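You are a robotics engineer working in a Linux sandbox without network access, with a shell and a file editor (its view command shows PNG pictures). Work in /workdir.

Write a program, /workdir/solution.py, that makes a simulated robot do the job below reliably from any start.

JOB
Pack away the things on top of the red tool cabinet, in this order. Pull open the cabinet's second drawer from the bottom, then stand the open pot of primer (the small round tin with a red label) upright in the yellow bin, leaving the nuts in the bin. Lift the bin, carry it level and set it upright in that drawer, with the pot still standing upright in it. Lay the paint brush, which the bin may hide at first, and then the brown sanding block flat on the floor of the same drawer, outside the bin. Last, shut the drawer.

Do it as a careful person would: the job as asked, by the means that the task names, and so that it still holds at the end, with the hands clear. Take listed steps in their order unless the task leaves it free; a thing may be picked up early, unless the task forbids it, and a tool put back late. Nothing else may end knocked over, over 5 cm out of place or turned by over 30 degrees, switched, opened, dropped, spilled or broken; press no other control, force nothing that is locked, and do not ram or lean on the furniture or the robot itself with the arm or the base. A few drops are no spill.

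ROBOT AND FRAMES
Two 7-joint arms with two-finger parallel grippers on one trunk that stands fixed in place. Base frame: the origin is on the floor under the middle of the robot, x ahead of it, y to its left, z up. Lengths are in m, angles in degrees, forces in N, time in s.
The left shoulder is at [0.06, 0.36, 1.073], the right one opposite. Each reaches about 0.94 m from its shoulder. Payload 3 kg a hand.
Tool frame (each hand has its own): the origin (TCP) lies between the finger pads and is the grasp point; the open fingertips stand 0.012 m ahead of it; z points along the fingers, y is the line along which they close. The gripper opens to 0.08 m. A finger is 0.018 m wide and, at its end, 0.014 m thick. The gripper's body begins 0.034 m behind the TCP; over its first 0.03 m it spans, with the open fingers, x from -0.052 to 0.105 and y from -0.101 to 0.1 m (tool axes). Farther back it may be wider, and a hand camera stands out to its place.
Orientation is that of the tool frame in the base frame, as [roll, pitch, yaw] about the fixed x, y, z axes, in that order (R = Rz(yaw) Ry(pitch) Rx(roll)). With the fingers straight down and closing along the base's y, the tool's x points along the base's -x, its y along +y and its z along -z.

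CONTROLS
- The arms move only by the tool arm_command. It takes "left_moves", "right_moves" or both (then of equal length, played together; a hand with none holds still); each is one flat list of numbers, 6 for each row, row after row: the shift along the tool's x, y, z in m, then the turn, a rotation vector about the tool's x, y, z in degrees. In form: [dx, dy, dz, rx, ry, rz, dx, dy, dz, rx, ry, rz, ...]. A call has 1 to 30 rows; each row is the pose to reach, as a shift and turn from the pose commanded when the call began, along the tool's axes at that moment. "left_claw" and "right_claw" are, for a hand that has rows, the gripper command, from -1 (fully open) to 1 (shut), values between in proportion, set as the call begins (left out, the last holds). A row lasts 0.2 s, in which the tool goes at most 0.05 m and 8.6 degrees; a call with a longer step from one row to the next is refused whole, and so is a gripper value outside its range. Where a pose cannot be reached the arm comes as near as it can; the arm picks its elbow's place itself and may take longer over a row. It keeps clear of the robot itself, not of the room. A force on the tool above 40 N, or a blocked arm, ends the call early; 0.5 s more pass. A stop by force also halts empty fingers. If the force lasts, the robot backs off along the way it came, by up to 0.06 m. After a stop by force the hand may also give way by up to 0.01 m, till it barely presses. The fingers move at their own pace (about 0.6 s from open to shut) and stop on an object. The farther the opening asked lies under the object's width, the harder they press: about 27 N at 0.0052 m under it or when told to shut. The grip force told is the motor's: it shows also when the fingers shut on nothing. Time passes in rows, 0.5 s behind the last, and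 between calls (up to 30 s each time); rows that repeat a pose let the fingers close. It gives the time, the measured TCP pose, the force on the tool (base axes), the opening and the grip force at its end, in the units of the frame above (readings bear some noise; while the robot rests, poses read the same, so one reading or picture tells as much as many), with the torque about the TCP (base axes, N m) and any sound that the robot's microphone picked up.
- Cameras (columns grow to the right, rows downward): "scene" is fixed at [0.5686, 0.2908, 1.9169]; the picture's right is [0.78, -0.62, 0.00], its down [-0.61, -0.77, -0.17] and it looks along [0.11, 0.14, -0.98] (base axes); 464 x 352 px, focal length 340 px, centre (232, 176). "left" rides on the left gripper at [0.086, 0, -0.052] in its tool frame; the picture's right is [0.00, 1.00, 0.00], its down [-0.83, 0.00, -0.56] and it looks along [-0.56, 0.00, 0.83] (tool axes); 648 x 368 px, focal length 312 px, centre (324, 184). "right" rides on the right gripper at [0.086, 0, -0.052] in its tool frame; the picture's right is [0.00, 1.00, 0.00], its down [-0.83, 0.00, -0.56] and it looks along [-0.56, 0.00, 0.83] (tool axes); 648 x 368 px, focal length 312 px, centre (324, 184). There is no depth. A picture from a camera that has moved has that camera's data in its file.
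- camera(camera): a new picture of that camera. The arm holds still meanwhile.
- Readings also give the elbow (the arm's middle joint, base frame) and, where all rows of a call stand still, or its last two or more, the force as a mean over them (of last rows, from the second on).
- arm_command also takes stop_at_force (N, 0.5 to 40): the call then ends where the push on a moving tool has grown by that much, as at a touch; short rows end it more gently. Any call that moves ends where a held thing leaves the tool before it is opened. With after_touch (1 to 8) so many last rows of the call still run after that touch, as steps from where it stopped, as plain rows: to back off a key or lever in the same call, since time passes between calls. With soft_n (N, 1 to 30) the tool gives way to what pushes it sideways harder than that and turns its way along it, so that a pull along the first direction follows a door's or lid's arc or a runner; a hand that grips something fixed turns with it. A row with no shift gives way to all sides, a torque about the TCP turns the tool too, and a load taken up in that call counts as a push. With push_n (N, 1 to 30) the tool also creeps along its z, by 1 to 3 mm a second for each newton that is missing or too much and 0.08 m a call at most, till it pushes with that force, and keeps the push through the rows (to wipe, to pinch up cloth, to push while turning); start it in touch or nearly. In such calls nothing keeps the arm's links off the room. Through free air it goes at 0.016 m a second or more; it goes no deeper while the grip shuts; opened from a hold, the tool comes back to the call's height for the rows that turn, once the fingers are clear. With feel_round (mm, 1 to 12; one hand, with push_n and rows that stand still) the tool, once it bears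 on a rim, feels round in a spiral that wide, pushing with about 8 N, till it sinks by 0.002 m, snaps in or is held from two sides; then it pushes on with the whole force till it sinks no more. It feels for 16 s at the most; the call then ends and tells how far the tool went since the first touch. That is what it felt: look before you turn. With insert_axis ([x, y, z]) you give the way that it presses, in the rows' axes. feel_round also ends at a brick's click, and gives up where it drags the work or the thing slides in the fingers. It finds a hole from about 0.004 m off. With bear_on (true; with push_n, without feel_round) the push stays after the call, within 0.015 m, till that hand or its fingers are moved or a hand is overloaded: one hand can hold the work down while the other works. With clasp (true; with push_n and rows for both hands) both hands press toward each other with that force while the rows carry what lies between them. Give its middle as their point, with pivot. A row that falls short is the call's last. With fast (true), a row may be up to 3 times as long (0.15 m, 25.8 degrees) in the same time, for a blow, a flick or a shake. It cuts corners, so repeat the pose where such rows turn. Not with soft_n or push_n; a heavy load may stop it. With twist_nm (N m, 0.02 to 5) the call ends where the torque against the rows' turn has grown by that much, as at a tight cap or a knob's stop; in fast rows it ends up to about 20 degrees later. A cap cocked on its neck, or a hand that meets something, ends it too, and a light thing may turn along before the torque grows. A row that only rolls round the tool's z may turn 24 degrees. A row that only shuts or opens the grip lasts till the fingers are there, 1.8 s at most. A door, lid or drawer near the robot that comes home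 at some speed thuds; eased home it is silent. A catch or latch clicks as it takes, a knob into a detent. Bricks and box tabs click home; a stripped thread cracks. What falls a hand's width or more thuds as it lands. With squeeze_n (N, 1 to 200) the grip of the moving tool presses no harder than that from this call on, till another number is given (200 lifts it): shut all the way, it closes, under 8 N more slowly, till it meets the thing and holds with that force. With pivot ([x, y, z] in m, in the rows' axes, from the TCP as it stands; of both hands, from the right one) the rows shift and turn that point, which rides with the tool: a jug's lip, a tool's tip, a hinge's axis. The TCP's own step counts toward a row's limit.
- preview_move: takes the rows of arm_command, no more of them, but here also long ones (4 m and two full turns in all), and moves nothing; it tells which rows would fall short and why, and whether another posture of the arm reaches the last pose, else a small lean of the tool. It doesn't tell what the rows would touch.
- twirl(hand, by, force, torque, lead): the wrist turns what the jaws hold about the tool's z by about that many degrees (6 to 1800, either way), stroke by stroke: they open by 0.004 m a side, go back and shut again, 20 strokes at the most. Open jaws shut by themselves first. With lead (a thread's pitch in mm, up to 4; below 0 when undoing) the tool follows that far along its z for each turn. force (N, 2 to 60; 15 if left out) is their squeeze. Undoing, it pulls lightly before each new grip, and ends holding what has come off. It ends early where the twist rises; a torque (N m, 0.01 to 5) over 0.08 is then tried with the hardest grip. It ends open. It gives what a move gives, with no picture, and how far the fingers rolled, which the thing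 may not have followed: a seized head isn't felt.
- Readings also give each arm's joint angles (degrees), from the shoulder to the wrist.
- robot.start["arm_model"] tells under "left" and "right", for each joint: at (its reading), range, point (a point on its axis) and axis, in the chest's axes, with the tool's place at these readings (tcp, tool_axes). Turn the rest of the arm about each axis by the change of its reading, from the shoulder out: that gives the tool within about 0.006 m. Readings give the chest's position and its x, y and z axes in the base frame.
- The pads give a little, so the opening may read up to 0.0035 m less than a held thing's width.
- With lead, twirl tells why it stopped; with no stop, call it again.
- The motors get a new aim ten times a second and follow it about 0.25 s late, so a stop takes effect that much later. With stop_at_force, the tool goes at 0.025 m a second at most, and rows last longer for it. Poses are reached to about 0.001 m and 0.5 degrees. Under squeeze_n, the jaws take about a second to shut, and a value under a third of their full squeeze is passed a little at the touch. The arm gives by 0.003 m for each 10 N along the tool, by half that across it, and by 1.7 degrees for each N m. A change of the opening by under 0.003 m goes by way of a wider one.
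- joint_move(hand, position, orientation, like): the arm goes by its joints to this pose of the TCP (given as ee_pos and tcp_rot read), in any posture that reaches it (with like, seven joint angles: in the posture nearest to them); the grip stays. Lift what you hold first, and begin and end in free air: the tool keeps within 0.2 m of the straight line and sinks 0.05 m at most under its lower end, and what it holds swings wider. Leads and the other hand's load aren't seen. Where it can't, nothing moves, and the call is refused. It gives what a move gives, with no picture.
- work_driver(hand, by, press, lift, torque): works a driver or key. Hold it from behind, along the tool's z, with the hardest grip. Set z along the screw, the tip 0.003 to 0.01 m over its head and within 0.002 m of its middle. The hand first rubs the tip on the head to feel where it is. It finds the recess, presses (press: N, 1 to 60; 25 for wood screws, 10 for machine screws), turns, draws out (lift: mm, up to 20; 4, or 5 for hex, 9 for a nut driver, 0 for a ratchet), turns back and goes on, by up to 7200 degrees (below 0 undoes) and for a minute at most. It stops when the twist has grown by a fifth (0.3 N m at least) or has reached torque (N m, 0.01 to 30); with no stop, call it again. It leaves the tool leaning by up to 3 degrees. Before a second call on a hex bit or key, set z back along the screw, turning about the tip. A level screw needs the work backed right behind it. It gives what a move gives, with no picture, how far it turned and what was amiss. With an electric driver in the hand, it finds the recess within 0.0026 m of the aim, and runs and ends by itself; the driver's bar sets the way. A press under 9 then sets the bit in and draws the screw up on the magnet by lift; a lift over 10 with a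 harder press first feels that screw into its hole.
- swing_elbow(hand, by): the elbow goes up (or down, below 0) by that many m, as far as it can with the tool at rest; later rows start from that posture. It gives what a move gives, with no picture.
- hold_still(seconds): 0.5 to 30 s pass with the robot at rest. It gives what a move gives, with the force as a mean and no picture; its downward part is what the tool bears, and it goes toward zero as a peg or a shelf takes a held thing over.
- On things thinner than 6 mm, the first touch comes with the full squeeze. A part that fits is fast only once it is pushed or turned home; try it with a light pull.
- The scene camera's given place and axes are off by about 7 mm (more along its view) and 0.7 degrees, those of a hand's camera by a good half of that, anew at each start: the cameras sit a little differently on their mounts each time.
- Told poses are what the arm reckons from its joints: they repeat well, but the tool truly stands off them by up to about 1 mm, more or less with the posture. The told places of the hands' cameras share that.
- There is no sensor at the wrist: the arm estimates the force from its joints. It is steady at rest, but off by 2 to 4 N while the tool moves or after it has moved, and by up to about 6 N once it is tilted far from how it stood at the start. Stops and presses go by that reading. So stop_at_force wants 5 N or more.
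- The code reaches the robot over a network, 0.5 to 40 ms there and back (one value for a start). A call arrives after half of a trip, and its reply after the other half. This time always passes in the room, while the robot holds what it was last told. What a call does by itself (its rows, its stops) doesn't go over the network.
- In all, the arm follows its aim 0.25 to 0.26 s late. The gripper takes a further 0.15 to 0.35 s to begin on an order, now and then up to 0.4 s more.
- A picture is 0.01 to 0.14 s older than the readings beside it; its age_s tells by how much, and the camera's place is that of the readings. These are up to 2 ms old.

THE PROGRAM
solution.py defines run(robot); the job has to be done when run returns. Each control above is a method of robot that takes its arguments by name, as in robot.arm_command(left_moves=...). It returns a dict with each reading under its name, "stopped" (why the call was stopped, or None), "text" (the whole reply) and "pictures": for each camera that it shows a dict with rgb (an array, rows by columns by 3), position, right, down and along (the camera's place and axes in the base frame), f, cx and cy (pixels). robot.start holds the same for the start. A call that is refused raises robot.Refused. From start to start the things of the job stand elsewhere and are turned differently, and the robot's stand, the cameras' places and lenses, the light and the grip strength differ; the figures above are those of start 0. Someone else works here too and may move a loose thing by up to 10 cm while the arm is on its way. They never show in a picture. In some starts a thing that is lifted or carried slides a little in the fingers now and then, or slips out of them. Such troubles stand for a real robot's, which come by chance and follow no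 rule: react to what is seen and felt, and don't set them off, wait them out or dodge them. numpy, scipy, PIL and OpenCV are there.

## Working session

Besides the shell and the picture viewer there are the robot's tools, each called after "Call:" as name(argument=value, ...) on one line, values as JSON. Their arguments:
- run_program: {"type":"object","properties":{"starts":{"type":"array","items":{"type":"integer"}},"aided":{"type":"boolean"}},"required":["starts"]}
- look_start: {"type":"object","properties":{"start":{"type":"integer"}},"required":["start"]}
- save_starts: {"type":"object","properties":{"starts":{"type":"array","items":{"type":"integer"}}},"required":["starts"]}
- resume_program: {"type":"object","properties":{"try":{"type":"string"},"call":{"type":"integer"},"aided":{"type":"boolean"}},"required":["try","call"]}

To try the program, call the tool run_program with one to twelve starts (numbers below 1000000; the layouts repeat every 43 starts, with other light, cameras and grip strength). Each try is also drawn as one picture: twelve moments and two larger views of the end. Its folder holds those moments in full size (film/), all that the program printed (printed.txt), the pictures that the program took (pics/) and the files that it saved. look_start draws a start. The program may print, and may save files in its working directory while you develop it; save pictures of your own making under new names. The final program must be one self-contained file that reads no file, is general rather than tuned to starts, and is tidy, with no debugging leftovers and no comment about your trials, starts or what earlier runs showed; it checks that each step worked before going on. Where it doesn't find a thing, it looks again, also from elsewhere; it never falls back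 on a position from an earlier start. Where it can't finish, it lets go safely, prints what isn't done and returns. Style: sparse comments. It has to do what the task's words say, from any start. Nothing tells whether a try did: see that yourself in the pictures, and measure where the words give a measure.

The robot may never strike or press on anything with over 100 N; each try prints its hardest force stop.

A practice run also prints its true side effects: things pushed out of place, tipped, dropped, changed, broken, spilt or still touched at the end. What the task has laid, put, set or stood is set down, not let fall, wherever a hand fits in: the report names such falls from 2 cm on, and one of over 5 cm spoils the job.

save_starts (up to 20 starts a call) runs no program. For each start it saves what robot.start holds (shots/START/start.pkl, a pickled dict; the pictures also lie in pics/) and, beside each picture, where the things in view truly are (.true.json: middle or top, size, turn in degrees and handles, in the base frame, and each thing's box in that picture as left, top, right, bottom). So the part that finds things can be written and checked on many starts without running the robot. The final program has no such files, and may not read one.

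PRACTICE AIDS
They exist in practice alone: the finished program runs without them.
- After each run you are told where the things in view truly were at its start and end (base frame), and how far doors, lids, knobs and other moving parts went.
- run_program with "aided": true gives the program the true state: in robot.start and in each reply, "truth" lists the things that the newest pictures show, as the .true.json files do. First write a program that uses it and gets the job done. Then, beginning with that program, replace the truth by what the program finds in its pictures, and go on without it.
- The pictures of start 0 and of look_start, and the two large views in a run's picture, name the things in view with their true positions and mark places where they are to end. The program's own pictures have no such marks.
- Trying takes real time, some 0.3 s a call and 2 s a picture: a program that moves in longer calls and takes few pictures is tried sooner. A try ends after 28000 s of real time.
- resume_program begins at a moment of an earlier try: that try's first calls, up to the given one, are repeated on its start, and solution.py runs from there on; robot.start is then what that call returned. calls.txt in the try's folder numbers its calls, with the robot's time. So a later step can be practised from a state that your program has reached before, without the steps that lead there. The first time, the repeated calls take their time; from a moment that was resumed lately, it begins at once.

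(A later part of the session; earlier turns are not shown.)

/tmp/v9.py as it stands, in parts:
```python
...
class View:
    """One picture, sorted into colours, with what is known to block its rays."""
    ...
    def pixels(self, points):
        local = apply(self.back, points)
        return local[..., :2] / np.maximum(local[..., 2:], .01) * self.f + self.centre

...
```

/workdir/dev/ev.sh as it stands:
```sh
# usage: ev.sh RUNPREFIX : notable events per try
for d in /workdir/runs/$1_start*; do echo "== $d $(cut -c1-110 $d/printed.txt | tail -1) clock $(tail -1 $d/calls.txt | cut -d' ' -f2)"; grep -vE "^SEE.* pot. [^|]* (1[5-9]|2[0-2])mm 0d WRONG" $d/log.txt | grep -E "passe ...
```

Call:
run_program(starts=[239,240,241,242,243,244,245,246], aided=true)

```text
start 239: the program ran to its end; ended at 684 s after 431 calls; force stops 0; side effects: none; picture: runs/050_start239/film.png
truly, at the start (base frame, m): fifth tool cabinet drawer middle [0.715, 0.05, 0.433], slid to 0.0 (shut 0.0, open 0.375); primer pot middle [0.858, -0.217, 0.997], turned 174.0 degrees; nut bin top [0.71, 0.05, 0.964], turned -180.0 degrees; nut bin middle [0.71, 0.05, 1.022], turned -180.0 degrees; paint brush middle [0.907, 0.158, 0.968], turned -47.0 degrees; sanding block middle [0.665, 0.301, 0.975], turned -109.0 degrees; nut middle [0.71, 0.102, 0.968], turned 1.0 degrees; nut middle [0.757, 0.099, 0.968], turned 51.0 degrees; nut middle [0.707, 0.058, 0.968], turned 42.0 degrees; nut middle [0.756, -0.028, 0.968], turned 41.0 degrees; nut middle [0.749, 0.07, 0.968], turned 14.0 degrees; nut middle [0.742, 0.022, 0.968], turned 26.0 degrees; top tool cabinet drawer middle [0.721, 0.05, 0.872], slid to 0.0 (shut 0.0, open 0.375); press lever middle [0.615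, -0.619, 1.317], turned to -0.0 degrees (shut 0.0, open 86.0)
truly, at the end (base frame, m): fifth tool cabinet drawer middle [0.715, 0.05, 0.433], slid to -0.0 (shut 0.0, open 0.375); sanding block middle [0.768, 0.082, 0.381], turned -90.0 degrees
truly, parts that move: fifth tool cabinet drawer slides from 0 (shut) to 375 (open) mm: 0 at the start, 0 to 367 on the way, -0 at the end; top tool cabinet drawer slides from 0 (shut) to 375 (open) mm: 0 at the start, 0 to 0 on the way, 0 at the end; press lever turns from 0 (shut) to 86 (open) degrees: -0 at the start, -0 to -0 on the way, -0 at the end; second tool cabinet drawer slides from 0 (shut) to 375 (open) mm: 0 at the start, 0 to 0 on the way, 0 at the end; right steel cupboard door turns from 0 (shut) to 105 (open) degrees: 0 at the start, 0 to 0 on the way, 0 at the end; third tool cabinet drawer slides from 0 (shut) to 375 (open) mm: 0 at the start, 0 to 0 on the way, 0 at the end; fourth tool cabinet drawer slides from 0 (shut) to 375 (open) mm: 0 at the start, 0 to 0 on the way, 0 at the end; bottom tool cabinet drawer slides from 0 (shut) to 375 (open) mm: 0 at the start, 0 to 0 on the way, 0 at the end
All things are packed away and the drawer is shut.

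start 240: the program ran to its end; ended at 595 s after 345 calls; force stops 0; side effects: sander was dropped, not set down; brush was dropped, not set down; paint brush was let fall 20 cm into its place; sanding block was let fall 20 cm into its place; picture: runs/050_start240/film.png
truly, at the start (base frame, m): fifth tool cabinet drawer middle [0.665, 0.2, 0.433], slid to 0.0 (shut 0.0, open 0.375); primer pot middle [0.879, -0.07, 0.997], turned -145.0 degrees; nut bin top [0.66, 0.2, 0.964], turned -180.0 degrees; nut bin middle [0.66, 0.2, 1.022], turned -180.0 degrees; paint brush middle [0.939, 0.197, 0.968], turned 97.0 degrees; sanding block middle [0.823, 0.383, 0.975], turned 36.0 degrees; nut middle [0.653, 0.131, 0.968], turned 16.0 degrees; nut middle [0.626, 0.167, 0.968], turned 54.0 degrees; nut middle [0.666, 0.164, 0.968], turned 42.0 degrees; nut middle [0.692, 0.172, 0.968], turned 26.0 degrees; nut middle [0.657, 0.208, 0.968], turned 42.0 degrees; nut middle [0.617, 0.262, 0.968], turned 30.0 degrees; nut middle [0.699, 0.22, 0.968], turned 14.0 degrees; nut middle [0.66, 0.252, 0.968], turned 1.0 degrees; nut middle [0.707, 0.249, 0.968], turned 51.0 degrees; top tool cabinet drawer middle [0.671, 0.2, 0.872], slid to 0.0 (shut 0.0, open 0.375)
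truly, at the end (base frame, m): fifth tool cabinet drawer middle [0.311, 0.2, 0.433], slid to 0.354 (shut 0.0, open 0.375); primer pot middle [0.351, 0.015, 0.415], turned -122.0 degrees; nut bin top [0.355, 0.014, 0.37], turned -90.0 degrees; nut bin middle [0.355, 0.014, 0.429], turned -90.0 degrees; fifth tool cabinet drawer inside top [0.407, 0.2, 0.366], turned -90.0 degrees; paint brush middle [0.347, 0.22, 0.374], turned 0.0 degrees; sanding block middle [0.355, 0.378, 0.397], turned 2.0 degrees; press ram middle [0.52, -0.52, 1.146], slid to 0.0 (shut 0.0, open 0.045); press die middle [0.52, -0.52, 1.018], slid to -0.0 (shut 0.0, open 0.007)
truly, parts that move: fifth tool cabinet drawer slides from 0 (shut) to 375 (open) mm: 0 at the start, 0 to 354 on the way, 354 at the end; top tool cabinet drawer slides from 0 (shut) to 375 (open) mm: 0 at the start, 0 to 0 on the way, 0 at the end; right steel cupboard door turns from 0 (shut) to 105 (open) degrees: 0 at the start, 0 to 0 on the way, 0 at the end; fourth tool cabinet drawer slides from 0 (shut) to 375 (open) mm: 0 at the start, 0 to 0 on the way, 0 at the end; third tool cabinet drawer slides from 0 (shut) to 375 (open) mm: 0 at the start, 0 to 0 on the way, 0 at the end; bottom tool cabinet drawer slides from 0 (shut) to 375 (open) mm: 0 at the start, 0 to 0 on the way, 0 at the end; second tool cabinet drawer slides from 0 (shut) to 375 (open) mm: 0 at the start, 0 to 0 on the way, 0 at the end; press ram slides from 0 (shut) to 45 (open) mm: 0 at the start, 0 to 0 on the way, 0 at the end
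Stopped: the sanding block is not to be seen standing on the cabinet or in the drawer. Not done: lay the sanding block in the drawer, shut the drawer.

start 241: the program ran to its end; ended at 662 s after 425 calls; force stops 0; side effects: spilled 9 ml or g; something was spilt; picture: runs/050_start241/film.png
truly, at the start (base frame, m): fifth tool cabinet drawer middle [0.715, -0.25, 0.433], slid to 0.0 (shut 0.0, open 0.375); primer pot middle [0.861, -0.488, 0.997], turned -164.0 degrees; nut bin top [0.71, -0.25, 0.964], turned -180.0 degrees; nut bin middle [0.71, -0.25, 1.022], turned -180.0 degrees; paint brush middle [0.901, -0.084, 0.968], turned -69.0 degrees; sanding block middle [0.669, -0.056, 0.975], turned 59.0 degrees; nut middle [0.757, -0.201, 0.968], turned 51.0 degrees; nut middle [0.742, -0.278, 0.968], turned 26.0 degrees; nut middle [0.756, -0.328, 0.968], turned 41.0 degrees; nut middle [0.749, -0.23, 0.968], turned 14.0 degrees
truly, at the end (base frame, m): fifth tool cabinet drawer middle [0.715, -0.25, 0.433], slid to -0.0 (shut 0.0, open 0.375); primer pot middle [0.776, -0.044, 0.415], turned -48.0 degrees; nut bin middle [0.779, -0.05, 0.429], turned -90.0 degrees; paint brush middle [0.764, -0.276, 0.374], turned 1.0 degrees; sanding block middle [0.768, -0.395, 0.381], turned 0.0 degrees
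truly, parts that move: fifth tool cabinet drawer slides from 0 (shut) to 375 (open) mm: 0 at the start, 0 to 362.7 on the way, -0 at the end; top tool cabinet drawer slides from 0 (shut) to 375 (open) mm: 0 at the start, 0 to 0 on the way, 0 at the end; second tool cabinet drawer slides from 0 (shut) to 375 (open) mm: 0 at the start, 0 to 0 on the way, 0 at the end; third tool cabinet drawer slides from 0 (shut) to 375 (open) mm: 0 at the start, 0 to 0 on the way, 0 at the end; fourth tool cabinet drawer slides from 0 (shut) to 375 (open) mm: 0 at the start, 0 to 0 on the way, 0 at the end; bottom tool cabinet drawer slides from 0 (shut) to 375 (open) mm: 0 at the start, 0 to 0 on the way, 0 at the end; right steel cupboard door turns from 0 (shut) to 105 (open) degrees: 0 at the start, 0 to 0 on the way, 0 at the end
All things are packed away and the drawer is shut.

start 242: the program ran to its end; ended at 639 s after 373 calls; force stops 0; side effects: brush was dropped, not set down; sander was dropped, not set down; paint brush was let fall 21 cm into its place; sanding block was let fall 20 cm into its place; picture: runs/050_start242/film.png
truly, at the start (base frame, m): fifth tool cabinet drawer middle [0.715, -0.25, 0.433], slid to 0.0 (shut 0.0, open 0.375); primer pot middle [0.724, -0.488, 0.997], turned -169.0 degrees; nut bin top [0.733, -0.283, 0.964], turned 68.0 degrees; nut bin middle [0.733, -0.283, 1.022], turned 68.0 degrees; paint brush middle [0.97, -0.253, 0.968], turned 107.0 degrees; sanding block middle [0.703, 0.019, 0.975], turned 138.0 degrees; nut middle [0.736, -0.326, 0.968], turned -98.0 degrees; nut middle [0.76, -0.344, 0.968], turned -61.0 degrees
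truly, at the end (base frame, m): fifth tool cabinet drawer middle [0.35, -0.25, 0.433], slid to 0.3646 (shut 0.0, open 0.375); primer pot middle [0.404, -0.441, 0.415], turned -121.0 degrees; nut bin top [0.398, -0.445, 0.37], turned 90.0 degrees; nut bin middle [0.398, -0.445, 0.429], turned 90.0 degrees; fifth tool cabinet drawer inside top [0.447, -0.25, 0.366], turned -90.0 degrees; paint brush middle [0.397, -0.101, 0.374], turned -180.0 degrees; sanding block middle [0.322, -0.224, 0.397], turned 99.0 degrees
truly, parts that move: fifth tool cabinet drawer slides from 0 (shut) to 375 (open) mm: 0 at the start, 0 to 364.6 on the way, 364.6 at the end; top tool cabinet drawer slides from 0 (shut) to 375 (open) mm: 0 at the start, 0 to 0 on the way, 0 at the end; second tool cabinet drawer slides from 0 (shut) to 375 (open) mm: 0 at the start, 0 to 0 on the way, 0 at the end; third tool cabinet drawer slides from 0 (shut) to 375 (open) mm: 0 at the start, 0 to 0 on the way, 0 at the end; fourth tool cabinet drawer slides from 0 (shut) to 375 (open) mm: 0 at the start, 0 to 0 on the way, 0 at the end; bottom tool cabinet drawer slides from 0 (shut) to 375 (open) mm: 0 at the start, 0 to 0 on the way, 0 at the end
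Stopped: the sanding block is not to be seen standing on the cabinet or in the drawer. Not done: lay the sanding block in the drawer, shut the drawer.

start 243: the program ran to its end; ended at 644 s after 389 calls; force stops 0; side effects: none; picture: runs/050_start243/film.png
truly, at the start (base frame, m): fifth tool cabinet drawer middle [0.665, 0.3, 0.433], slid to 0.0 (shut 0.0, open 0.375); primer pot middle [0.777, 0.037, 0.997], turned -127.0 degrees; nut bin top [0.66, 0.3, 0.964], turned -180.0 degrees; nut bin middle [0.66, 0.3, 1.022], turned -180.0 degrees; paint brush middle [0.957, 0.266, 0.968], turned 99.0 degrees; sanding block middle [0.679, 0.571, 0.975], turned -138.0 degrees; nut middle [0.692, 0.272, 0.968], turned 26.0 degrees; nut middle [0.699, 0.319, 0.968], turned 14.0 degrees
truly, at the end (base frame, m): fifth tool cabinet drawer middle [0.665, 0.3, 0.433], slid to -0.0 (shut 0.0, open 0.375); paint brush middle [0.709, 0.451, 0.374], turned 0.0 degrees; sanding block middle [0.653, 0.349, 0.381], turned -180.0 degrees; press die middle [0.52, -0.42, 1.018], slid to -0.0 (shut 0.0, open 0.007); marker pen middle [0.42, -0.6, 0.909], turned -175.0 degrees
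truly, parts that move: fifth tool cabinet drawer slides from 0 (shut) to 375 (open) mm: 0 at the start, 0 to 352.2 on the way, -0 at the end; top tool cabinet drawer slides from 0 (shut) to 375 (open) mm: 0 at the start, 0 to 0 on the way, 0 at the end; right steel cupboard door turns from 0 (shut) to 105 (open) degrees: 0 at the start, 0 to 0 on the way, 0 at the end; second tool cabinet drawer slides from 0 (shut) to 375 (open) mm: 0 at the start, 0 to 0 on the way, 0 at the end; fourth tool cabinet drawer slides from 0 (shut) to 375 (open) mm: 0 at the start, 0 to 0 on the way, 0 at the end; third tool cabinet drawer slides from 0 (shut) to 375 (open) mm: 0 at the start, 0 to 0 on the way, 0 at the end; bottom tool cabinet drawer slides from 0 (shut) to 375 (open) mm: 0 at the start, 0 to 0 on the way, 0 at the end; press die slides from 0 (shut) to 7 (open) mm: -0 at the start, -0 to -0 on the way, -0 at the end
All things are packed away and the drawer is shut.

start 244: the program ran to its end; ended at 707 s after 458 calls; force stops 0; side effects: none; picture: runs/050_start244/film.png
truly, at the start (base frame, m): fifth tool cabinet drawer middle [0.715, -0.05, 0.433], slid to 0.0 (shut 0.0, open 0.375); primer pot middle [0.795, -0.3, 0.997], turned -53.0 degrees; nut bin top [0.796, -0.048, 0.964], turned -91.0 degrees; nut bin middle [0.796, -0.048, 1.022], turned -91.0 degrees; paint brush middle [0.913, 0.1, 0.968], turned 9.0 degrees; sanding block middle [0.79, 0.22, 0.975], turned 149.0 degrees; nut middle [0.734, -0.089, 0.968], turned 119.0 degrees; nut middle [0.745, -0.047, 0.968], turned 90.0 degrees; nut middle [0.748, 0.0, 0.968], turned 140.0 degrees; nut middle [0.788, -0.05, 0.968], turned 131.0 degrees; nut middle [0.777,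 -0.008, 0.968], turned 103.0 degrees; nut middle [0.833, -0.042, 0.968], turned 131.0 degrees; top tool cabinet drawer middle [0.721, -0.05, 0.872], slid to 0.0 (shut 0.0, open 0.375); nut middle [0.825, -0.016, 0.968], turned 115.0 degrees; nut middle [0.865, -0.056, 0.968], turned 105.0 degrees; nut middle [0.875, -0.003, 0.968], turned 130.0 degrees
truly, at the end (base frame, m): fifth tool cabinet drawer middle [0.715, -0.05, 0.433], slid to -0.0 (shut 0.0, open 0.375); primer pot middle [0.778, -0.246, 0.415], turned -42.0 degrees; nut bin middle [0.775, -0.243, 0.429], turned -88.0 degrees; sanding block middle [0.769, -0.036, 0.381], turned 90.0 degrees
truly, parts that move: fifth tool cabinet drawer slides from 0 (shut) to 375 (open) mm: 0 at the start, 0 to 362.7 on the way, -0 at the end; top tool cabinet drawer slides from 0 (shut) to 375 (open) mm: 0 at the start, 0 to 0 on the way, 0 at the end; second tool cabinet drawer slides from 0 (shut) to 375 (open) mm: 0 at the start, 0 to 0 on the way, 0 at the end; third tool cabinet drawer slides from 0 (shut) to 375 (open) mm: 0 at the start, 0 to 0 on the way, 0 at the end; fourth tool cabinet drawer slides from 0 (shut) to 375 (open) mm: 0 at the start, 0 to 0 on the way, 0 at the end; bottom tool cabinet drawer slides from 0 (shut) to 375 (open) mm: 0 at the start, 0 to 0 on the way, 0 at the end; right steel cupboard door turns from 0 (shut) to 105 (open) degrees: 0 at the start, 0 to 0 on the way, 0 at the end
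All things are packed away and the drawer is shut.

start 245: the program ran to its end; ended at 556 s after 351 calls; force stops 0; side effects: brush was dropped, not set down; picture: runs/050_start245/film.png
truly, at the start (base frame, m): fifth tool cabinet drawer middle [0.715, 0.25, 0.433], slid to 0.0 (shut 0.0, open 0.375); primer pot middle [0.851, 0.098, 0.997], turned 3.0 degrees; nut bin top [0.71, 0.25, 0.964], turned -180.0 degrees; nut bin middle [0.71, 0.25, 1.022], turned -180.0 degrees; paint brush middle [0.884, 0.32, 0.968], turned 63.0 degrees; sanding block middle [0.8, 0.52, 0.975], turned -101.0 degrees; nut middle [0.703, 0.181, 0.968], turned 16.0 degrees; nut middle [0.676, 0.217, 0.968], turned 54.0 degrees; nut middle [0.716, 0.213, 0.968], turned 42.0 degrees; nut middle [0.756, 0.172, 0.968], turned 41.0 degrees; nut middle [0.707, 0.258, 0.968], turned 42.0 degrees; nut middle [0.742, 0.222, 0.968], turned 26.0 degrees; nut middle [0.71, 0.301, 0.968], turned 1.0 degrees; nut middle [0.749, 0.269, 0.968], turned 14.0 degrees
truly, at the end (base frame, m): fifth tool cabinet drawer middle [0.715, 0.25, 0.433], slid to -0.0 (shut 0.0, open 0.375); paint brush middle [0.707, 0.32, 0.374], turned 121.0 degrees; sanding block middle [0.767, 0.441, 0.381], turned -90.0 degrees; press ram middle [0.57, -0.47, 1.146], slid to 0.0 (shut 0.0, open 0.045); press die middle [0.57, -0.47, 1.018], slid to -0.0 (shut 0.0, open 0.007)
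truly, parts that move: fifth tool cabinet drawer slides from 0 (shut) to 375 (open) mm: 0 at the start, 0 to 368.2 on the way, -0 at the end; press ram slides from 0 (shut) to 45 (open) mm: 0 at the start, 0 to 0 on the way, 0 at the end; press die slides from 0 (shut) to 7 (open) mm: -0 at the start, -0 to -0 on the way, -0 at the end; right steel cupboard door turns from 0 (shut) to 105 (open) degrees: 0 at the start, 0 to 0 on the way, 0 at the end; top tool cabinet drawer slides from 0 (shut) to 375 (open) mm: 0 at the start, 0 to 0 on the way, 0 at the end; fourth tool cabinet drawer slides from 0 (shut) to 375 (open) mm: 0 at the start, 0 to 0 on the way, 0 at the end; third tool cabinet drawer slides from 0 (shut) to 375 (open) mm: 0 at the start, 0 to 0 on the way, 0 at the end; second tool cabinet drawer slides from 0 (shut) to 375 (open) mm: 0 at the start, 0 to 0 on the way, 0 at the end
All things are packed away and the drawer is shut.

start 246: the program ran to its end; ended at 572 s after 344 calls; force stops 0; side effects: brush was dropped, not set down; picture: runs/050_start246/film.png
truly, at the start (base frame, m): fifth tool cabinet drawer middle [0.715, -0.15, 0.433], slid to 0.0 (shut 0.0, open 0.375); primer pot middle [0.657, -0.396, 0.997], turned -94.0 degrees; nut bin top [0.71, -0.15, 0.964], turned -180.0 degrees; nut bin middle [0.71, -0.15, 1.022], turned -180.0 degrees; paint brush middle [0.897, -0.286, 0.968], turned -131.0 degrees; sanding block middle [0.776, 0.085, 0.975], turned 64.0 degrees; nut middle [0.757, -0.101, 0.968], turned 51.0 degrees; nut middle [0.756, -0.228, 0.968], turned 41.0 degrees
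truly, at the end (base frame, m): fifth tool cabinet drawer middle [0.715, -0.15, 0.433], slid to -0.0 (shut 0.0, open 0.375); paint brush middle [0.708, -0.118, 0.374], turned -58.0 degrees; sanding block middle [0.769, 0.001, 0.381], turned 90.0 degrees
truly, parts that move: fifth tool cabinet drawer slides from 0 (shut) to 375 (open) mm: 0 at the start, 0 to 368.1 on the way, -0 at the end; top tool cabinet drawer slides from 0 (shut) to 375 (open) mm: 0 at the start, 0 to 0 on the way, 0 at the end; second tool cabinet drawer slides from 0 (shut) to 375 (open) mm: 0 at the start, 0 to 0 on the way, 0 at the end; third tool cabinet drawer slides from 0 (shut) to 375 (open) mm: 0 at the start, 0 to 0 on the way, 0 at the end; fourth tool cabinet drawer slides from 0 (shut) to 375 (open) mm: 0 at the start, 0 to 0 on the way, 0 at the end; bottom tool cabinet drawer slides from 0 (shut) to 375 (open) mm: 0 at the start, 0 to 0 on the way, 0 at the end; press lever turns from 0 (shut) to 86 (open) degrees: -0 at the start, -0 to -0 on the way, -0 at the end; press die slides from 0 (shut) to 7 (open) mm: -0 at the start, -0 to -0 on the way, -0 at the end
All things are packed away and the drawer is shut.
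```

```bash
cd /workdir && sed -i 's/|DRAG|^PLAN|/|DRAG|TESTDROP|^PLAN|/' dev/ev.sh && bash dev/ev.sh 050 150 | grep -v "^HELD.* w 0.0 " | grep -v "^TESTDROP" | awk '!(/^SEE/ && ++n[d]>2) {print} /^==/{d++}' | cut -c1-260
```

```text
== /workdir/runs/050_start239 All things are packed away and the drawer is shut. clock 684.0
P bin left 1.45 0.14 -0.06 0.96; P pot right 2.19 0.148 -0.06 0.973; P bin left 0.64 -0.165 -0.19 0.366; P brush left 2.12 -0.135 0.19 0.366; 
HELD advance brush [0.424, 0.242, 0.57] tilt 13 slid [ 6. -0. 17.] w 0.0305 pot tilt 0
P brush left 1.04 -0.105 0.15 0.366; 
FAILED aim
P brush left 1.17 -0.135 0.19 0.366; 
FAILED aim
P brush left 1.12 -0.105 0.15 0.366; P sanding block left 0.99 -0.165 0.03 0.366; 
P sanding block left 1.01 -0.165 0.03 0.366; 
== /workdir/runs/050_start240 Stopped: the sanding block is not to be seen standing on the cabinet or in the drawer. Not done: lay the sandi clock 594.8
P pot right 0.96 0.14 -0.24 0.96; P pot left 1.11 0.151 -0.002 0.973; P bin left 0.74 -0.156 -0.19 0.366; DRAG brush; P brush left 1.50 -0.156 0.01 0.366; 
P brush left 1.34 -0.156 0.01 0.366; P sanding block left 1.99 -0.156 0.13 0.366; 
SEARCH sanding block
SEE #318 l pot+ n1.00/0.28/0.12 10mm 0d | bin+ n0.87/0.33 5mm -0d | brush-  7mm -0d | block-  LOST
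SEE #329 r pot+ n0.99/0.93/0.21 5mm 0d | bin+ n0.90/0.80 3mm 1d | brush+ n0.99/0.89 5mm 0d | block-  LOST
== /workdir/runs/050_start241 All things are packed away and the drawer is shut. clock 661.6
P pot right 0.95 0.151 -0.001 0.973; 
  #88 135.5 r arm_c moves=9 p[0.795, -0.426, 1.168] F[1.8, -1.9, 0.0] w0.0 18.6 STOP row 9: the held thing left the tool
P bin right 1.89 0.2 0.03 0.96; P pot right 3.27 0.208 0.029 0.973; P bin right 0.80 -0.164 0.19 0.366; DRAG brush; P brush right 1.33 -0.164 -0.01 0.366; 
P brush right 1.62 -0.164 -0.03 0.366; P sanding block right 1.03 -0.164 -0.15 0.366; 
P sanding block right 0.75 -0.164 -0.15 0.366; 
== /workdir/runs/050_start242 Stopped: the sanding block is not to be seen standing on the cabinet or in the drawer. Not done: lay the sandi clock 639.0
P pot right 1.00 0.176 -0.033 0.973; P bin right 0.68 -0.165 -0.19 0.366; 
HELD advance bin [0.399, -0.439, 0.631] tilt 8 slid [ -1. -18.  28.] w 0.0099 pot tilt 8
HELD advance bin [0.398, -0.44, 0.448] tilt 7 slid [ -1. -17.  27.] w 0.0099 pot tilt 7
DRAG brush; P brush right 1.01 -0.165 0.17 0.366; 
  #174 294.9 r arm_c moves=13 p[0.656, -0.17, 1.014] F[-0.1, -0.7, 1.3] w0.0 14.7 STOP row 10: the held thing left the tool
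P brush right 0.99 -0.165 0.17 0.366; 
FAILED take
P brush right 1.09 -0.165 0.17 0.366; 
P brush right 0.97 -0.165 0.15 0.366; 
FAILED aim
P brush right 1.05 -0.165 0.15 0.366; P sanding block right 1.11 -0.165 0.03 0.366; 
SEE #330 s pot+ n0.81/0.41/0.17 5mm 0d | bin+ n0.78/0.63 4mm 0d | brush+ n0.98/0.75 2mm 0d | block- n0.69/0.13 d0.66/0.11 LOST
SEARCH sanding block
SEE #336 r pot-  5mm 0d | bin- n0.95/0.09 4mm 0d | brush-  2mm 0d | block-  LOST
== /workdir/runs/050_start243 All things are packed away and the drawer is shut. clock 643.8
P pot left 1.00 0.152 -0.001 0.973; P bin left 1.05 -0.157 -0.19 0.366; DRAG brush; DRAG brush; P brush left 1.16 -0.157 0.17 0.366; 
P brush left 1.41 -0.157 0.15 0.366; P sanding block left 1.36 -0.157 0.01 0.366; 
P sanding block left 1.39 -0.217 0.05 0.366; 
== /workdir/runs/050_start244 All things are packed away and the drawer is shut. clock 707.2
P bin right 1.43 0.2 -0.03 0.96; P pot right 0.95 0.205 -0.023 0.973; P bin right 0.88 -0.165 -0.19 0.366; 
FAILED aim
P bin left 0.91 -0.165 -0.19 0.366; 
SEE #187 s pot+ n0.86/0.48/0.19 26mm 0d WRONG | bin+ n0.79/0.63 7mm -2d | brush+ n1.00/0.81 6mm 0d | block+ n0.98/0.86 6mm 0d
SEE #188 s pot+ n0.86/0.50/0.19 26mm 0d WRONG | bin+ n0.78/0.62 7mm -2d | brush+ n1.00/0.81 6mm 0d | block+ n0.98/0.86 6mm 0d
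P brush left 1.66 -0.135 0.19 0.366; 
HELD advance brush [0.428, 0.141, 0.579] tilt 7 slid [-4. -1.  9.] w 0.0306 pot tilt 0
P brush left 1.15 -0.105 0.15 0.366; 
FAILED aim
P brush left 1.09 -0.105 0.15 0.366; 
HELD lifted brush [0.424, 0.146, 0.384] tilt 8 slid [-3. -2. 12.] w 0.0306 pot tilt 0
HELD advance brush [0.454, 0.103, 0.4] tilt 9 slid [-3. -1. 15.] w 0.0306 pot tilt 0
HELD advance brush [0.454, 0.103, 0.389] tilt 10 slid [-3. -1. 16.] w 0.0306 pot tilt 0
P sanding block left 1.70 -0.165 0.03 0.366; 
  #302 468.6 l joint dq 11.7 p[0.714, 0.184, 1.023] F[-3.2, -1.4, 0.6] w0.0 18.0 stopped: the held thing left the tool
P sanding block left 1.44 -0.165 0.03 0.366; 
  #325 515.6 l arm_c moves=13 p[0.4, -0.017, 0.745] F[-1.4, 1.2, -0.4] w0.0 19.3 STOP row 13: the held thing left the tool heard: thud, thud
P sanding block right 1.40 -0.165 0.01 0.366; 
P sanding block right 1.34 -0.165 0.01 0.366; 
== /workdir/runs/050_start245 All things are packed away and the drawer is shut. clock 555.5
P bin left 1.55 0.17 0.09 0.96; P pot left 1.00 0.164 0.088 0.973; P bin left 0.63 -0.165 -0.19 0.366; P brush left 1.79 -0.225 0.07 0.366; 
P sanding block left 0.92 -0.135 0.13 0.366; 
P sanding block left 0.66 -0.165 0.19 0.366; 
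== /workdir/runs/050_start246 All things are packed away and the drawer is shut. clock 572.4
SEE #15 r pot- d1.00/0.33/0.21 LOST | bin+ d0.97/0.93 2mm 0d | brush+ d0.98/0.87 2mm 0d | block+ d0.99/0.91 2mm 1d
P pot right 1.07 0.151 -0. 0.973; P bin right 0.77 -0.165 -0.19 0.366; P brush right 1.37 -0.225 0.05 0.366; 
FAILED take
P brush right 1.33 -0.225 0.03 0.366; 
P sanding block left 1.05 -0.165 0.15 0.366; 
P sanding block right 1.03 -0.165 0.15 0.366; 
```

```bash
cd /workdir && grep -E "^HELD|^PLAN|STOP|TILT|heard" runs/050_start241/log.txt | sed -E 's/ T\[[^]]*\]//; s/ q\[[^]]*\]//' | cut -c1-150 | head -32
```

```text
PLAN pot right cost 0.95 grasp [0.017 0.047 0.057] tilt 15 place [ 0.151 -0.001  0.973] 0 (0.17, 0.1, 0.0, 0.0) 29 cpu 15
HELD lifted pot [0.868, -0.485, 1.014] tilt 2 slid [ 1. -2.  2.] w 0.005 pot tilt 2
  #88 135.5 r arm_c moves=9 p[0.795, -0.426, 1.168] F[1.8, -1.9, 0.0] w0.0 18.6 STOP row 9: the held thing left the tool
HELD advance pot [0.841, -0.401, 0.997] tilt 0 slid [ -6. -90. 155.] w 0.0 pot tilt 0
PLAN bin right cost 1.89 grasp [0.    0.07  0.102] tilt -0 place [0.2  0.03 0.96] 60 (0.06, 0.02, 0.0, 0.0) 18 cpu 22
HELD lifted bin [0.716, -0.251, 1.042] tilt 1 slid [ 2. -2.  3.] w 0.003 pot tilt 0
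HELD advance bin [0.768, -0.22, 1.085] tilt 2 slid [ 2. -3.  3.] w 0.003 pot tilt 0
HELD advance bin [0.767, -0.219, 1.053] tilt 2 slid [ 1. -2.  4.] w 0.003 pot tilt 0
  #118 184.8 r arm_c moves=29 stop_at_force=9.41 p[0.703, -0.181, 1.062] F[2.1, 0.6, -2.1] w0.003 24.7 STOP row 25: touch
HELD down bin [0.766, -0.219, 1.024] tilt 2 slid [ 2. -2.  3.] w 0.003 pot tilt 0
PLAN pot right cost 3.27 grasp [0.032 0.038 0.057] tilt 22 place [0.208 0.029 0.973] -10 (0.17, 0.02, 0.0, 0.0) 26 cpu 27
HELD lifted pot [0.847, -0.401, 1.015] tilt 3 slid [ 1. -1.  1.] w 0.0053 pot tilt 3
HELD advance pot [0.774, -0.218, 1.166] tilt 2 slid [ 1. -1.  2.] w 0.0053 pot tilt 2
HELD advance pot [0.775, -0.221, 1.038] tilt 2 slid [ 1. -1.  2.] w 0.0053 pot tilt 2
  #149 235.3 r arm_c moves=29 stop_at_force=8.15 p[0.81, -0.188, 1.03] F[2.2, -1.6, -0.7] w0.0053 24.9 STOP row 25: touch
HELD down pot [0.774, -0.221, 1.01] tilt 1 slid [ 1. -1.  1.] w 0.0053 pot tilt 1
PLAN bin right cost 0.80 grasp [0.    0.07  0.102] tilt -0 place [-0.164  0.19   0.366] 180 (0.06, 0.02, 0.0, 0.0) 48 cpu 33
HELD lifted bin [0.771, -0.222, 1.039] tilt 2 slid [ 9.  9. 20.] w 0.0073 pot tilt 2
HELD advance bin [0.409, -0.054, 0.634] tilt 5 slid [ 8. 14. 25.] w 0.0089 pot tilt 5
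HELD advance bin [0.408, -0.055, 0.45] tilt 6 slid [ 8. 15. 24.] w 0.0089 pot tilt 6
  #185 293.8 r arm_c moves=28 stop_at_force=12.56 p[0.401, -0.124, 0.47] F[2.1, -0.1, -5.2] w0.0067 25.1 STOP row 23: touch
HELD down bin [0.41, -0.051, 0.429] tilt 0 slid [ 9.  9. 18.] w 0.0067 pot tilt 0
PLAN brush right cost 1.33 grasp [0.035 0.    0.015] tilt 12 place [-0.164 -0.01   0.366] -0 (0.04, 0.02, 0.0, 0.0) 48 cpu 53
HELD lifted brush [0.828, -0.16, 0.988] tilt 0 slid [-2.  0. -0.] w 0.0505 pot tilt 0
HELD advance brush [0.399, -0.256, 0.586] tilt 2 slid [-2.  1.  2.] w 0.0505 pot tilt 0
  #247 397.6 r arm_c moves=4 claw=-1.0 p[0.435, -0.255, 0.595] F[2.1, 0.4, 0.0] w0.08 0.0  heard: thud
HELD advance brush [0.397, -0.254, 0.374] tilt 0 slid [-26.  -1. 106.] w 0.0 pot tilt 0
PLAN brush right cost 1.62 grasp [0.035 0.    0.013] tilt -0 place [-0.164 -0.03   0.366] -0 (0.04, 0.02, 0.0, 0.0) 11 cpu 63
HELD lifted brush [0.398, -0.253, 0.393] tilt 1 slid [ 4. -0.  1.] w 0.0505 pot tilt 0
HELD advance brush [0.396, -0.277, 0.415] tilt 0 slid [ 4. -1. -0.] w 0.0505 pot tilt 0
HELD advance brush [0.395, -0.276, 0.404] tilt 0 slid [ 4. -1.  0.] w 0.0505 pot tilt 0
  #292 462.1 r arm_c moves=29 stop_at_force=5.45 p[0.435, -0.275, 0.379] F[1.5, -0.5, -0.7] w0.0505 24.9 STOP row 22: touch
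```

```bash
cd /workdir && for s in 240 242 239; do echo "== $s"; awk '/TESTDROP brush/{f=1} f' runs/050_start$s/log.txt | grep -E "^HELD|^PLAN|STOP|FAILED|NOT|BACK|^SEE #[0-9]+ [lr] brush" | sed -E 's/ T\[[^]]*\]//; s/ q\[[^]]*\]//; s/ F\[[^]]*\]//; s/pot tilt.*//; s/\(0.*//' | cut -c1-120 | awk '/PLAN sanding/{exit} {print}'; done; python - <<'EOF'
from PIL import Image
import glob
ims=[]
for s in (240,242):
    f=sorted(glob.glob(f'/workdir/runs/050_start{s}/pics/*_left.png')+glob.glob(f'/workdir/runs/050_start{s}/pics/*_right.png'))
    print(f[-3:])
    ims.append(Image.open(f[-1]))
W=Image.new('RGB',(648*2,368))
for i,m in enumerate(ims): W.paste(m,(648*i,0))
W.save('/tmp/m.png')
EOF
```

```text
== 240
HELD advance brush [0.351, 0.217, 0.374] tilt 0 slid [  3.   1. 109.] w 0.0 
PLAN brush left cost 1.34 grasp [0.035 0.    0.013] tilt -0 place [-0.156  0.01   0.366] 0 
SEE #241 l brush+ n0.95/0.29 6mm 1d
  #243 425.5 l arm_c moves=3 stop_at_force=8 p[0.392, 0.217, 0.38] w0.0799 0.0 STOP row 3: touch
HELD lifted brush [0.35, 0.219, 0.392] tilt 0 slid [6. 2. 3.] w 0.0505 
HELD advance brush [0.347, 0.22, 0.412] tilt 1 slid [7. 3. 3.] w 0.0505 
HELD advance brush [0.347, 0.22, 0.401] tilt 0 slid [6. 2. 3.] w 0.0505 
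  #254 437.4 l arm_c moves=29 stop_at_force=5.45 p[0.389, 0.218, 0.381] w0.0505 30.9 STOP row 21: touch
HELD down brush [0.347, 0.22, 0.374] tilt 0 slid [7. 2. 3.] w 0.0505 
== 242
HELD advance brush [0.398, -0.081, 0.374] tilt 0 slid [-7. -0. 30.] w 0.0 
PLAN brush right cost 0.97 grasp [0.035 0.    0.015] tilt -12 place [-0.165  0.15   0.366] 180 
SEE #249 r brush- n0.67/0.26 13mm 1d
FAILED aim
PLAN brush right cost 1.05 grasp [0.035 0.    0.015] tilt 12 place [-0.165  0.15   0.366] 180 
SEE #269 r brush+ n0.96/0.87 3mm 1d
HELD lifted brush [0.399, -0.082, 0.395] tilt 0 slid [ 2.  0. -0.] w 0.0505 
HELD advance brush [0.397, -0.1, 0.414] tilt 0 slid [1. 1. 1.] w 0.0505 
HELD advance brush [0.398, -0.101, 0.404] tilt 0 slid [1. 0. 0.] w 0.0505 
  #281 503.0 r arm_c moves=28 stop_at_force=5.45 p[0.364, -0.101, 0.381] w0.0505 21.8 STOP row 21: touch
HELD down brush [0.397, -0.101, 0.375] tilt 0 slid [2. 0. 0.] w 0.0505 
== 239
HELD advance brush [0.423, 0.241, 0.374] tilt 0 slid [11.  0. 30.] w 0.0 
PLAN brush left cost 1.04 grasp [-0.075  0.     0.015] tilt 12 place [-0.105  0.15   0.366] -0 
SEE #235 l brush- n0.65/0.75 5mm -1d
FAILED aim
PLAN brush left cost 1.17 grasp [-0.075  0.     0.015] tilt 12 place [-0.135  0.19   0.366] 30 
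SEE #255 l brush-  3mm 1d
FAILED aim
PLAN brush left cost 1.12 grasp [-0.075  0.     0.015] tilt -12 place [-0.105  0.15   0.366] -0 
SEE #277 l brush+ n0.98/0.65 4mm -0d
HELD lifted brush [0.423, 0.241, 0.396] tilt 0 slid [-4.  1.  0.] w 0.0305 
HELD advance brush [0.452, 0.202, 0.414] tilt 0 slid [-3.  1.  1.] w 0.0305 
HELD advance brush [0.452, 0.203, 0.405] tilt 0 slid [-4.  1. -0.] w 0.0305 
  #290 466.1 l arm_c moves=29 stop_at_force=5.45 p[0.381, 0.203, 0.38] w0.0305 23.4 STOP row 24: touch
HELD down brush [0.453, 0.202, 0.374] tilt 0 slid [-3.  1.  1.] w 0.0305 
['/workdir/runs/050_start240/pics/363_right.png', '/workdir/runs/050_start240/pics/368_right.png', '/workdir/runs/050_start240/pics/371_right.png']
['/workdir/runs/050_start242/pics/393_left.png', '/workdir/runs/050_start242/pics/398_left.png', '/workdir/runs/050_start242/pics/401_left.png']
```

```bash
cd /workdir && cat > /tmp/t2.py <<'EOF'
import sys,pickle,glob,numpy as np,cv2
sys.path.insert(0,'/tmp')
from v9 import *
from PIL import Image
tiles=[]
for s,n0 in ((240,300),(242,325)):
    row=[]
    for f in sorted(glob.glob(f'/workdir/runs/050_start{s}/d*.pkl')):
        n=int(f.split('/d')[-1][:3])
        if n<n0: continue
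        d=pickle.load(open(f,'rb')); t=d['truth']['sanding block']
        if t['tilt']<45: continue
        v=View(d['pic'],d['corr']); u=v.pixels(np.array(t['centre'])); r=.1*v.f/np.linalg.norm(v.eye-t['centre'])
        if not (0<u[0]<v.light.shape[1] and 0<u[1]<v.light.shape[0]): continue
        im=np.array(Image.fromarray(d['pic']['rgb']).crop((u[0]-r,u[1]-r,u[0]+r,u[1]+r)).resize((180,180),Image.BICUBIC))
        cv2.putText(im,f'{n}{d["cam"][0]}',(3,14),0,.5,(0,255,0),1); row.append(im)
    print(s,len(row),t)
    row=row[:7]+[np.zeros((180,180,3),np.uint8)]*(7-len(row[:7])); tiles.append(np.hstack(row))
Image.fromarray(np.vstack(tiles)).save('/tmp/m.png')
EOF
python /tmp/t2.py; sed -n 48,80p dev/p4_things.py; sed -n 58,79p dev/p6_job.py; sed -n 132,153p dev/p6_job.py; sed -n 45,73p dev/p7_run.py; sed -n 88,96p dev/p7_run.py; sed -n 178,191p dev/p7_run.py; sed -n 3,11p dev/p7_run.py; sed -n 10,17p dev/p6_job.py;  sed -n 48,57p dev/p6_job.py
```

```text
240 5 {'name': 'sanding block', 'centre': [0.355, 0.378, 0.397], 'size': [0.11, 0.062, 0.03], 'yaw': 2.0, 'tilt': 90, 'foot_top_z': [0.366, 0.428]}
242 5 {'name': 'sanding block', 'centre': [0.322, -0.224, 0.397], 'size': [0.11, 0.062, 0.03], 'yaw': 99.0, 'tilt': 90, 'foot_top_z': [0.366, 0.428]}


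class Thing:
    """A loose thing. Its frame lies under its middle, x along its length.

    Each of its `looks` has convex parts, and how much each colour inside their outline speaks for it."""
    name, half, height, weight = "", (0, 0), 0.0, 0.0
    press_points, looks, period, least_fit = (), (), 360, .7

    def __init__(self):
        self.pose, self.error, self.retakes, self.detours = None, np.inf, 0, 0

    def hold(self, grasp, firmness):
        """The tool's pose on the thing while that is carried level in a grip of so many times its weight."""
        return grasp.T

    def outline(self):
        return [part for parts, _ in self.looks for part in parts]

    def boxes(self, grow=0.0):
        x, y = self.half
        return [block(self.pose, (-x, -y, 0), (x, y, self.height), grow)]

    def balls(self):
        x, y = self.half
        counts = np.ceil(np.array([2 * x, 2 * y, self.height]) / .03).astype(int) + 1
        return balls(.007, (.006 - x, .006 - y, .007), (x - .006, y - .006, self.height - .007), counts=counts)


class Pot(Thing):
    name, half, height, weight, period = "pot", (.052, .052), .074, 3.5, 0
    looks = (([ring(.046, .074)], (1, 0, -.6, .6, -.3)),
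             ([np.vstack([ring(.051, 0), ring(.051, .074)])], (1.5, 0, 0, 0, 0)))
    def space(self, arm, boxes, riding=HAND_BALLS):
        other = self.other(arm)
        return Space(arm.kin, boxes, other.body(other.parked), riding)

    def tool_gaps(self, poses, boxes, riding):
        """Clearance of the hand, and of fingers and load, which may touch what things stand on."""
        return np.minimum(clearance(poses, np.vstack([HAND_BALLS, HAND_EDGES]), boxes + STAND),
                          clearance(poses, riding, boxes[2:] + STAND))

    def best_stroke(self, strokes, boxes, enough=8):
        """Of (price, arm, path, note), the best that an arm can run without steering: arm, path, posture, note."""
        found = []
        for price, arm, path, note in sorted(strokes, key=lambda s: s[0]):
            space = self.space(arm, boxes)
            if len(space.postures(path[-1], 24)):
                result = space.follow(space.postures(path[0], 36), path)
                if result:
                    found.append((price + result[0], arm, path, result[1][0], note))
                    if len(found) == enough:
                        break
        return min(found, key=lambda f: f[0])[1:] if found else None

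    def drag_stroke(self, thing):
        """A fingertip presses on a thing that lies too far off for a grasp and draws it nearer."""
        strokes, boxes, outline = [], self.boxes(without=thing), thing.balls()
        for arm, point, veer, tilt, length in itertools.product(
                self.arms, thing.press_points, (0, -25, 25, -50, 50), (20, 35, 45, 52), (.16, .1, .05)):
            p = apply(thing.pose, point)
            outward = p - arm.kin.shoulder
            heading = np.degrees(np.arctan2(outward[1], outward[0]))
            way = -length * turn("z", heading + veer)[:3, 0]
            slid = [shift(*way * k) @ thing.pose for k in (.2, .4, .6, .8, 1)]
            gaps = clearance([thing.pose] + slid, outline, boxes[2:])
            reach = np.linalg.norm((outward + way)[:2])
            if gaps[1:].min() < min(gaps[0], .015) or gaps[-1] < .015 or not self.on_mat(slid[-1], outline):
                continue
            keys = [pointing(*q, heading + 180, t) @ shift(.009, 0, -.012) for q, t in (
                (p + .05 * UP + .1 * way + turn("z", heading)[:3, 0] * -tilt / 1500, tilt), (p + .012 * UP, tilt),
                (p, tilt), (p + way, max(10, tilt - 220 * length)))]
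            price = 4 * max(reach - .68, 0) + tilt / 100 + abs(veer) / 200 + 3 * abs(point[0]) + strain(gaps[-1], .05)
            if reach < .9 and self.tool_gaps(keys, boxes, finger_balls(0)).min() > .002:
                strokes.append((price, arm, through(keys), keys))
        return self.best_stroke(strokes, boxes, 5)

    def looks_at(self, target, span, count):
        """Takes a hand camera to several places that see a target, and yields its arm at each."""
        used = []
        for _ in range(count):
            arm, postures = self.viewpoint(target, span, used) or (None, None)
            if arm is None:
                return
            self.park(self.other(arm))
            self.go(arm, postures)
            used.append((arm.T @ arm.mount)[:3, 3])
            yield arm

    def search(self, thing):
        """Looks for a thing with a hand camera from several sides. Tells whether it was seen."""
        LOG("SEARCH", thing.name)  #D
        hints = (thing, self.bin) if thing is self.pot else (thing,)
        spots = [(t.pose[:3, 3], .35) for t in hints if t.pose is not None][:1]
        spots.append((apply(self.cabinet, (.25, 0, MAT)), .45))
        if self.out > .15:
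            spots.append((apply(self.cabinet, (.02 - self.out / 2, 0, DRAWER_FLOOR)), .45))
        return any(thing in self.eyes.survey(arm.side) for spot in spots for arm in self.looks_at(*spot, 3))

    def find(self, *things):
        self.park()
        seen = self.eyes.survey()
        for thing in things:
            if thing not in seen and not self.search(thing):
                raise Trouble(f"the {thing.name} is not to be seen standing on the cabinet or in the drawer")

    def begin(self, stroke, opening):
        if stroke is None:
            raise Trouble("no arm can make the stroke")
        arm, _, q, note = stroke
        self.park(self.other(arm))
        arm.grip(opening)
        self.go(arm, q)
        return arm, note

    def drag(self, thing, stroke):
        arm, keys = self.begin(stroke, 0)
        before = thing.pose
        LOG("DRAG", thing.name)  #D
        if self.eyes.inspect(arm, thing) and np.less(gap(before, thing.pose), (.025, 10)).all():
            point = apply(inv(before), keys[2][:3, 3])
            above, touch, end = (shift(*apply(thing.pose, point) - keys[2][:3, 3]) @ T for T in keys[1:])
            if not arm.slide(above, stop_at_force=8):
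                arm.slide(shift(z=-.008) @ touch, .004, stop_at_force=5)
                arm.slide(shift(z=arm.T[2, 3] - touch[2, 3]) @ end, .008, 2, push_n=8,
                          insert_axis=(-arm.T[2, :3]).tolist())
                self.put(thing, shift(*(arm.T - touch)[:2, 3]) @ thing.pose)
            arm.slide(shift(z=.04) @ arm.T @ shift(z=-.02))

class Job(Planner):
    """Does the steps in their order, and looks before and after each."""

    def __init__(self, robot):
        readings = dict(robot.start, **robot.hold_still(seconds=.5))
        super().__init__([Arm(robot, side, readings) for side in SIDES], [Pot(), Bin(), Brush(), Block()])
        self.robot, self.readings = robot, readings

class Planner:
    """Plans moves from what is known of the room."""

    def __init__(self, arms, things):
        self.arms, self.things = arms, things
        self.pot, self.bin, self.brush, self.block = things
        self.cabinet, self.out, self.strength, self.failed = None, 0.0, 0.0, []

    def boxes(self, without=None, grow=0.0):
        """The obstacles. Things on the mat may be grown, and then one that is lost fills the whole mat."""
        boxes = furniture(self.cabinet, self.out)
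        for thing in self.things:
            if thing.pose is None:
                boxes += [block(self.cabinet, (.03, -.34, MAT), (.49, .34, MAT + thing.height))] * (grow > 0)
            elif thing is not without and not self.rides(thing, without):
                boxes += thing.boxes(grow if self.place_of(thing) == "top" else 0.0)
        return boxes
```

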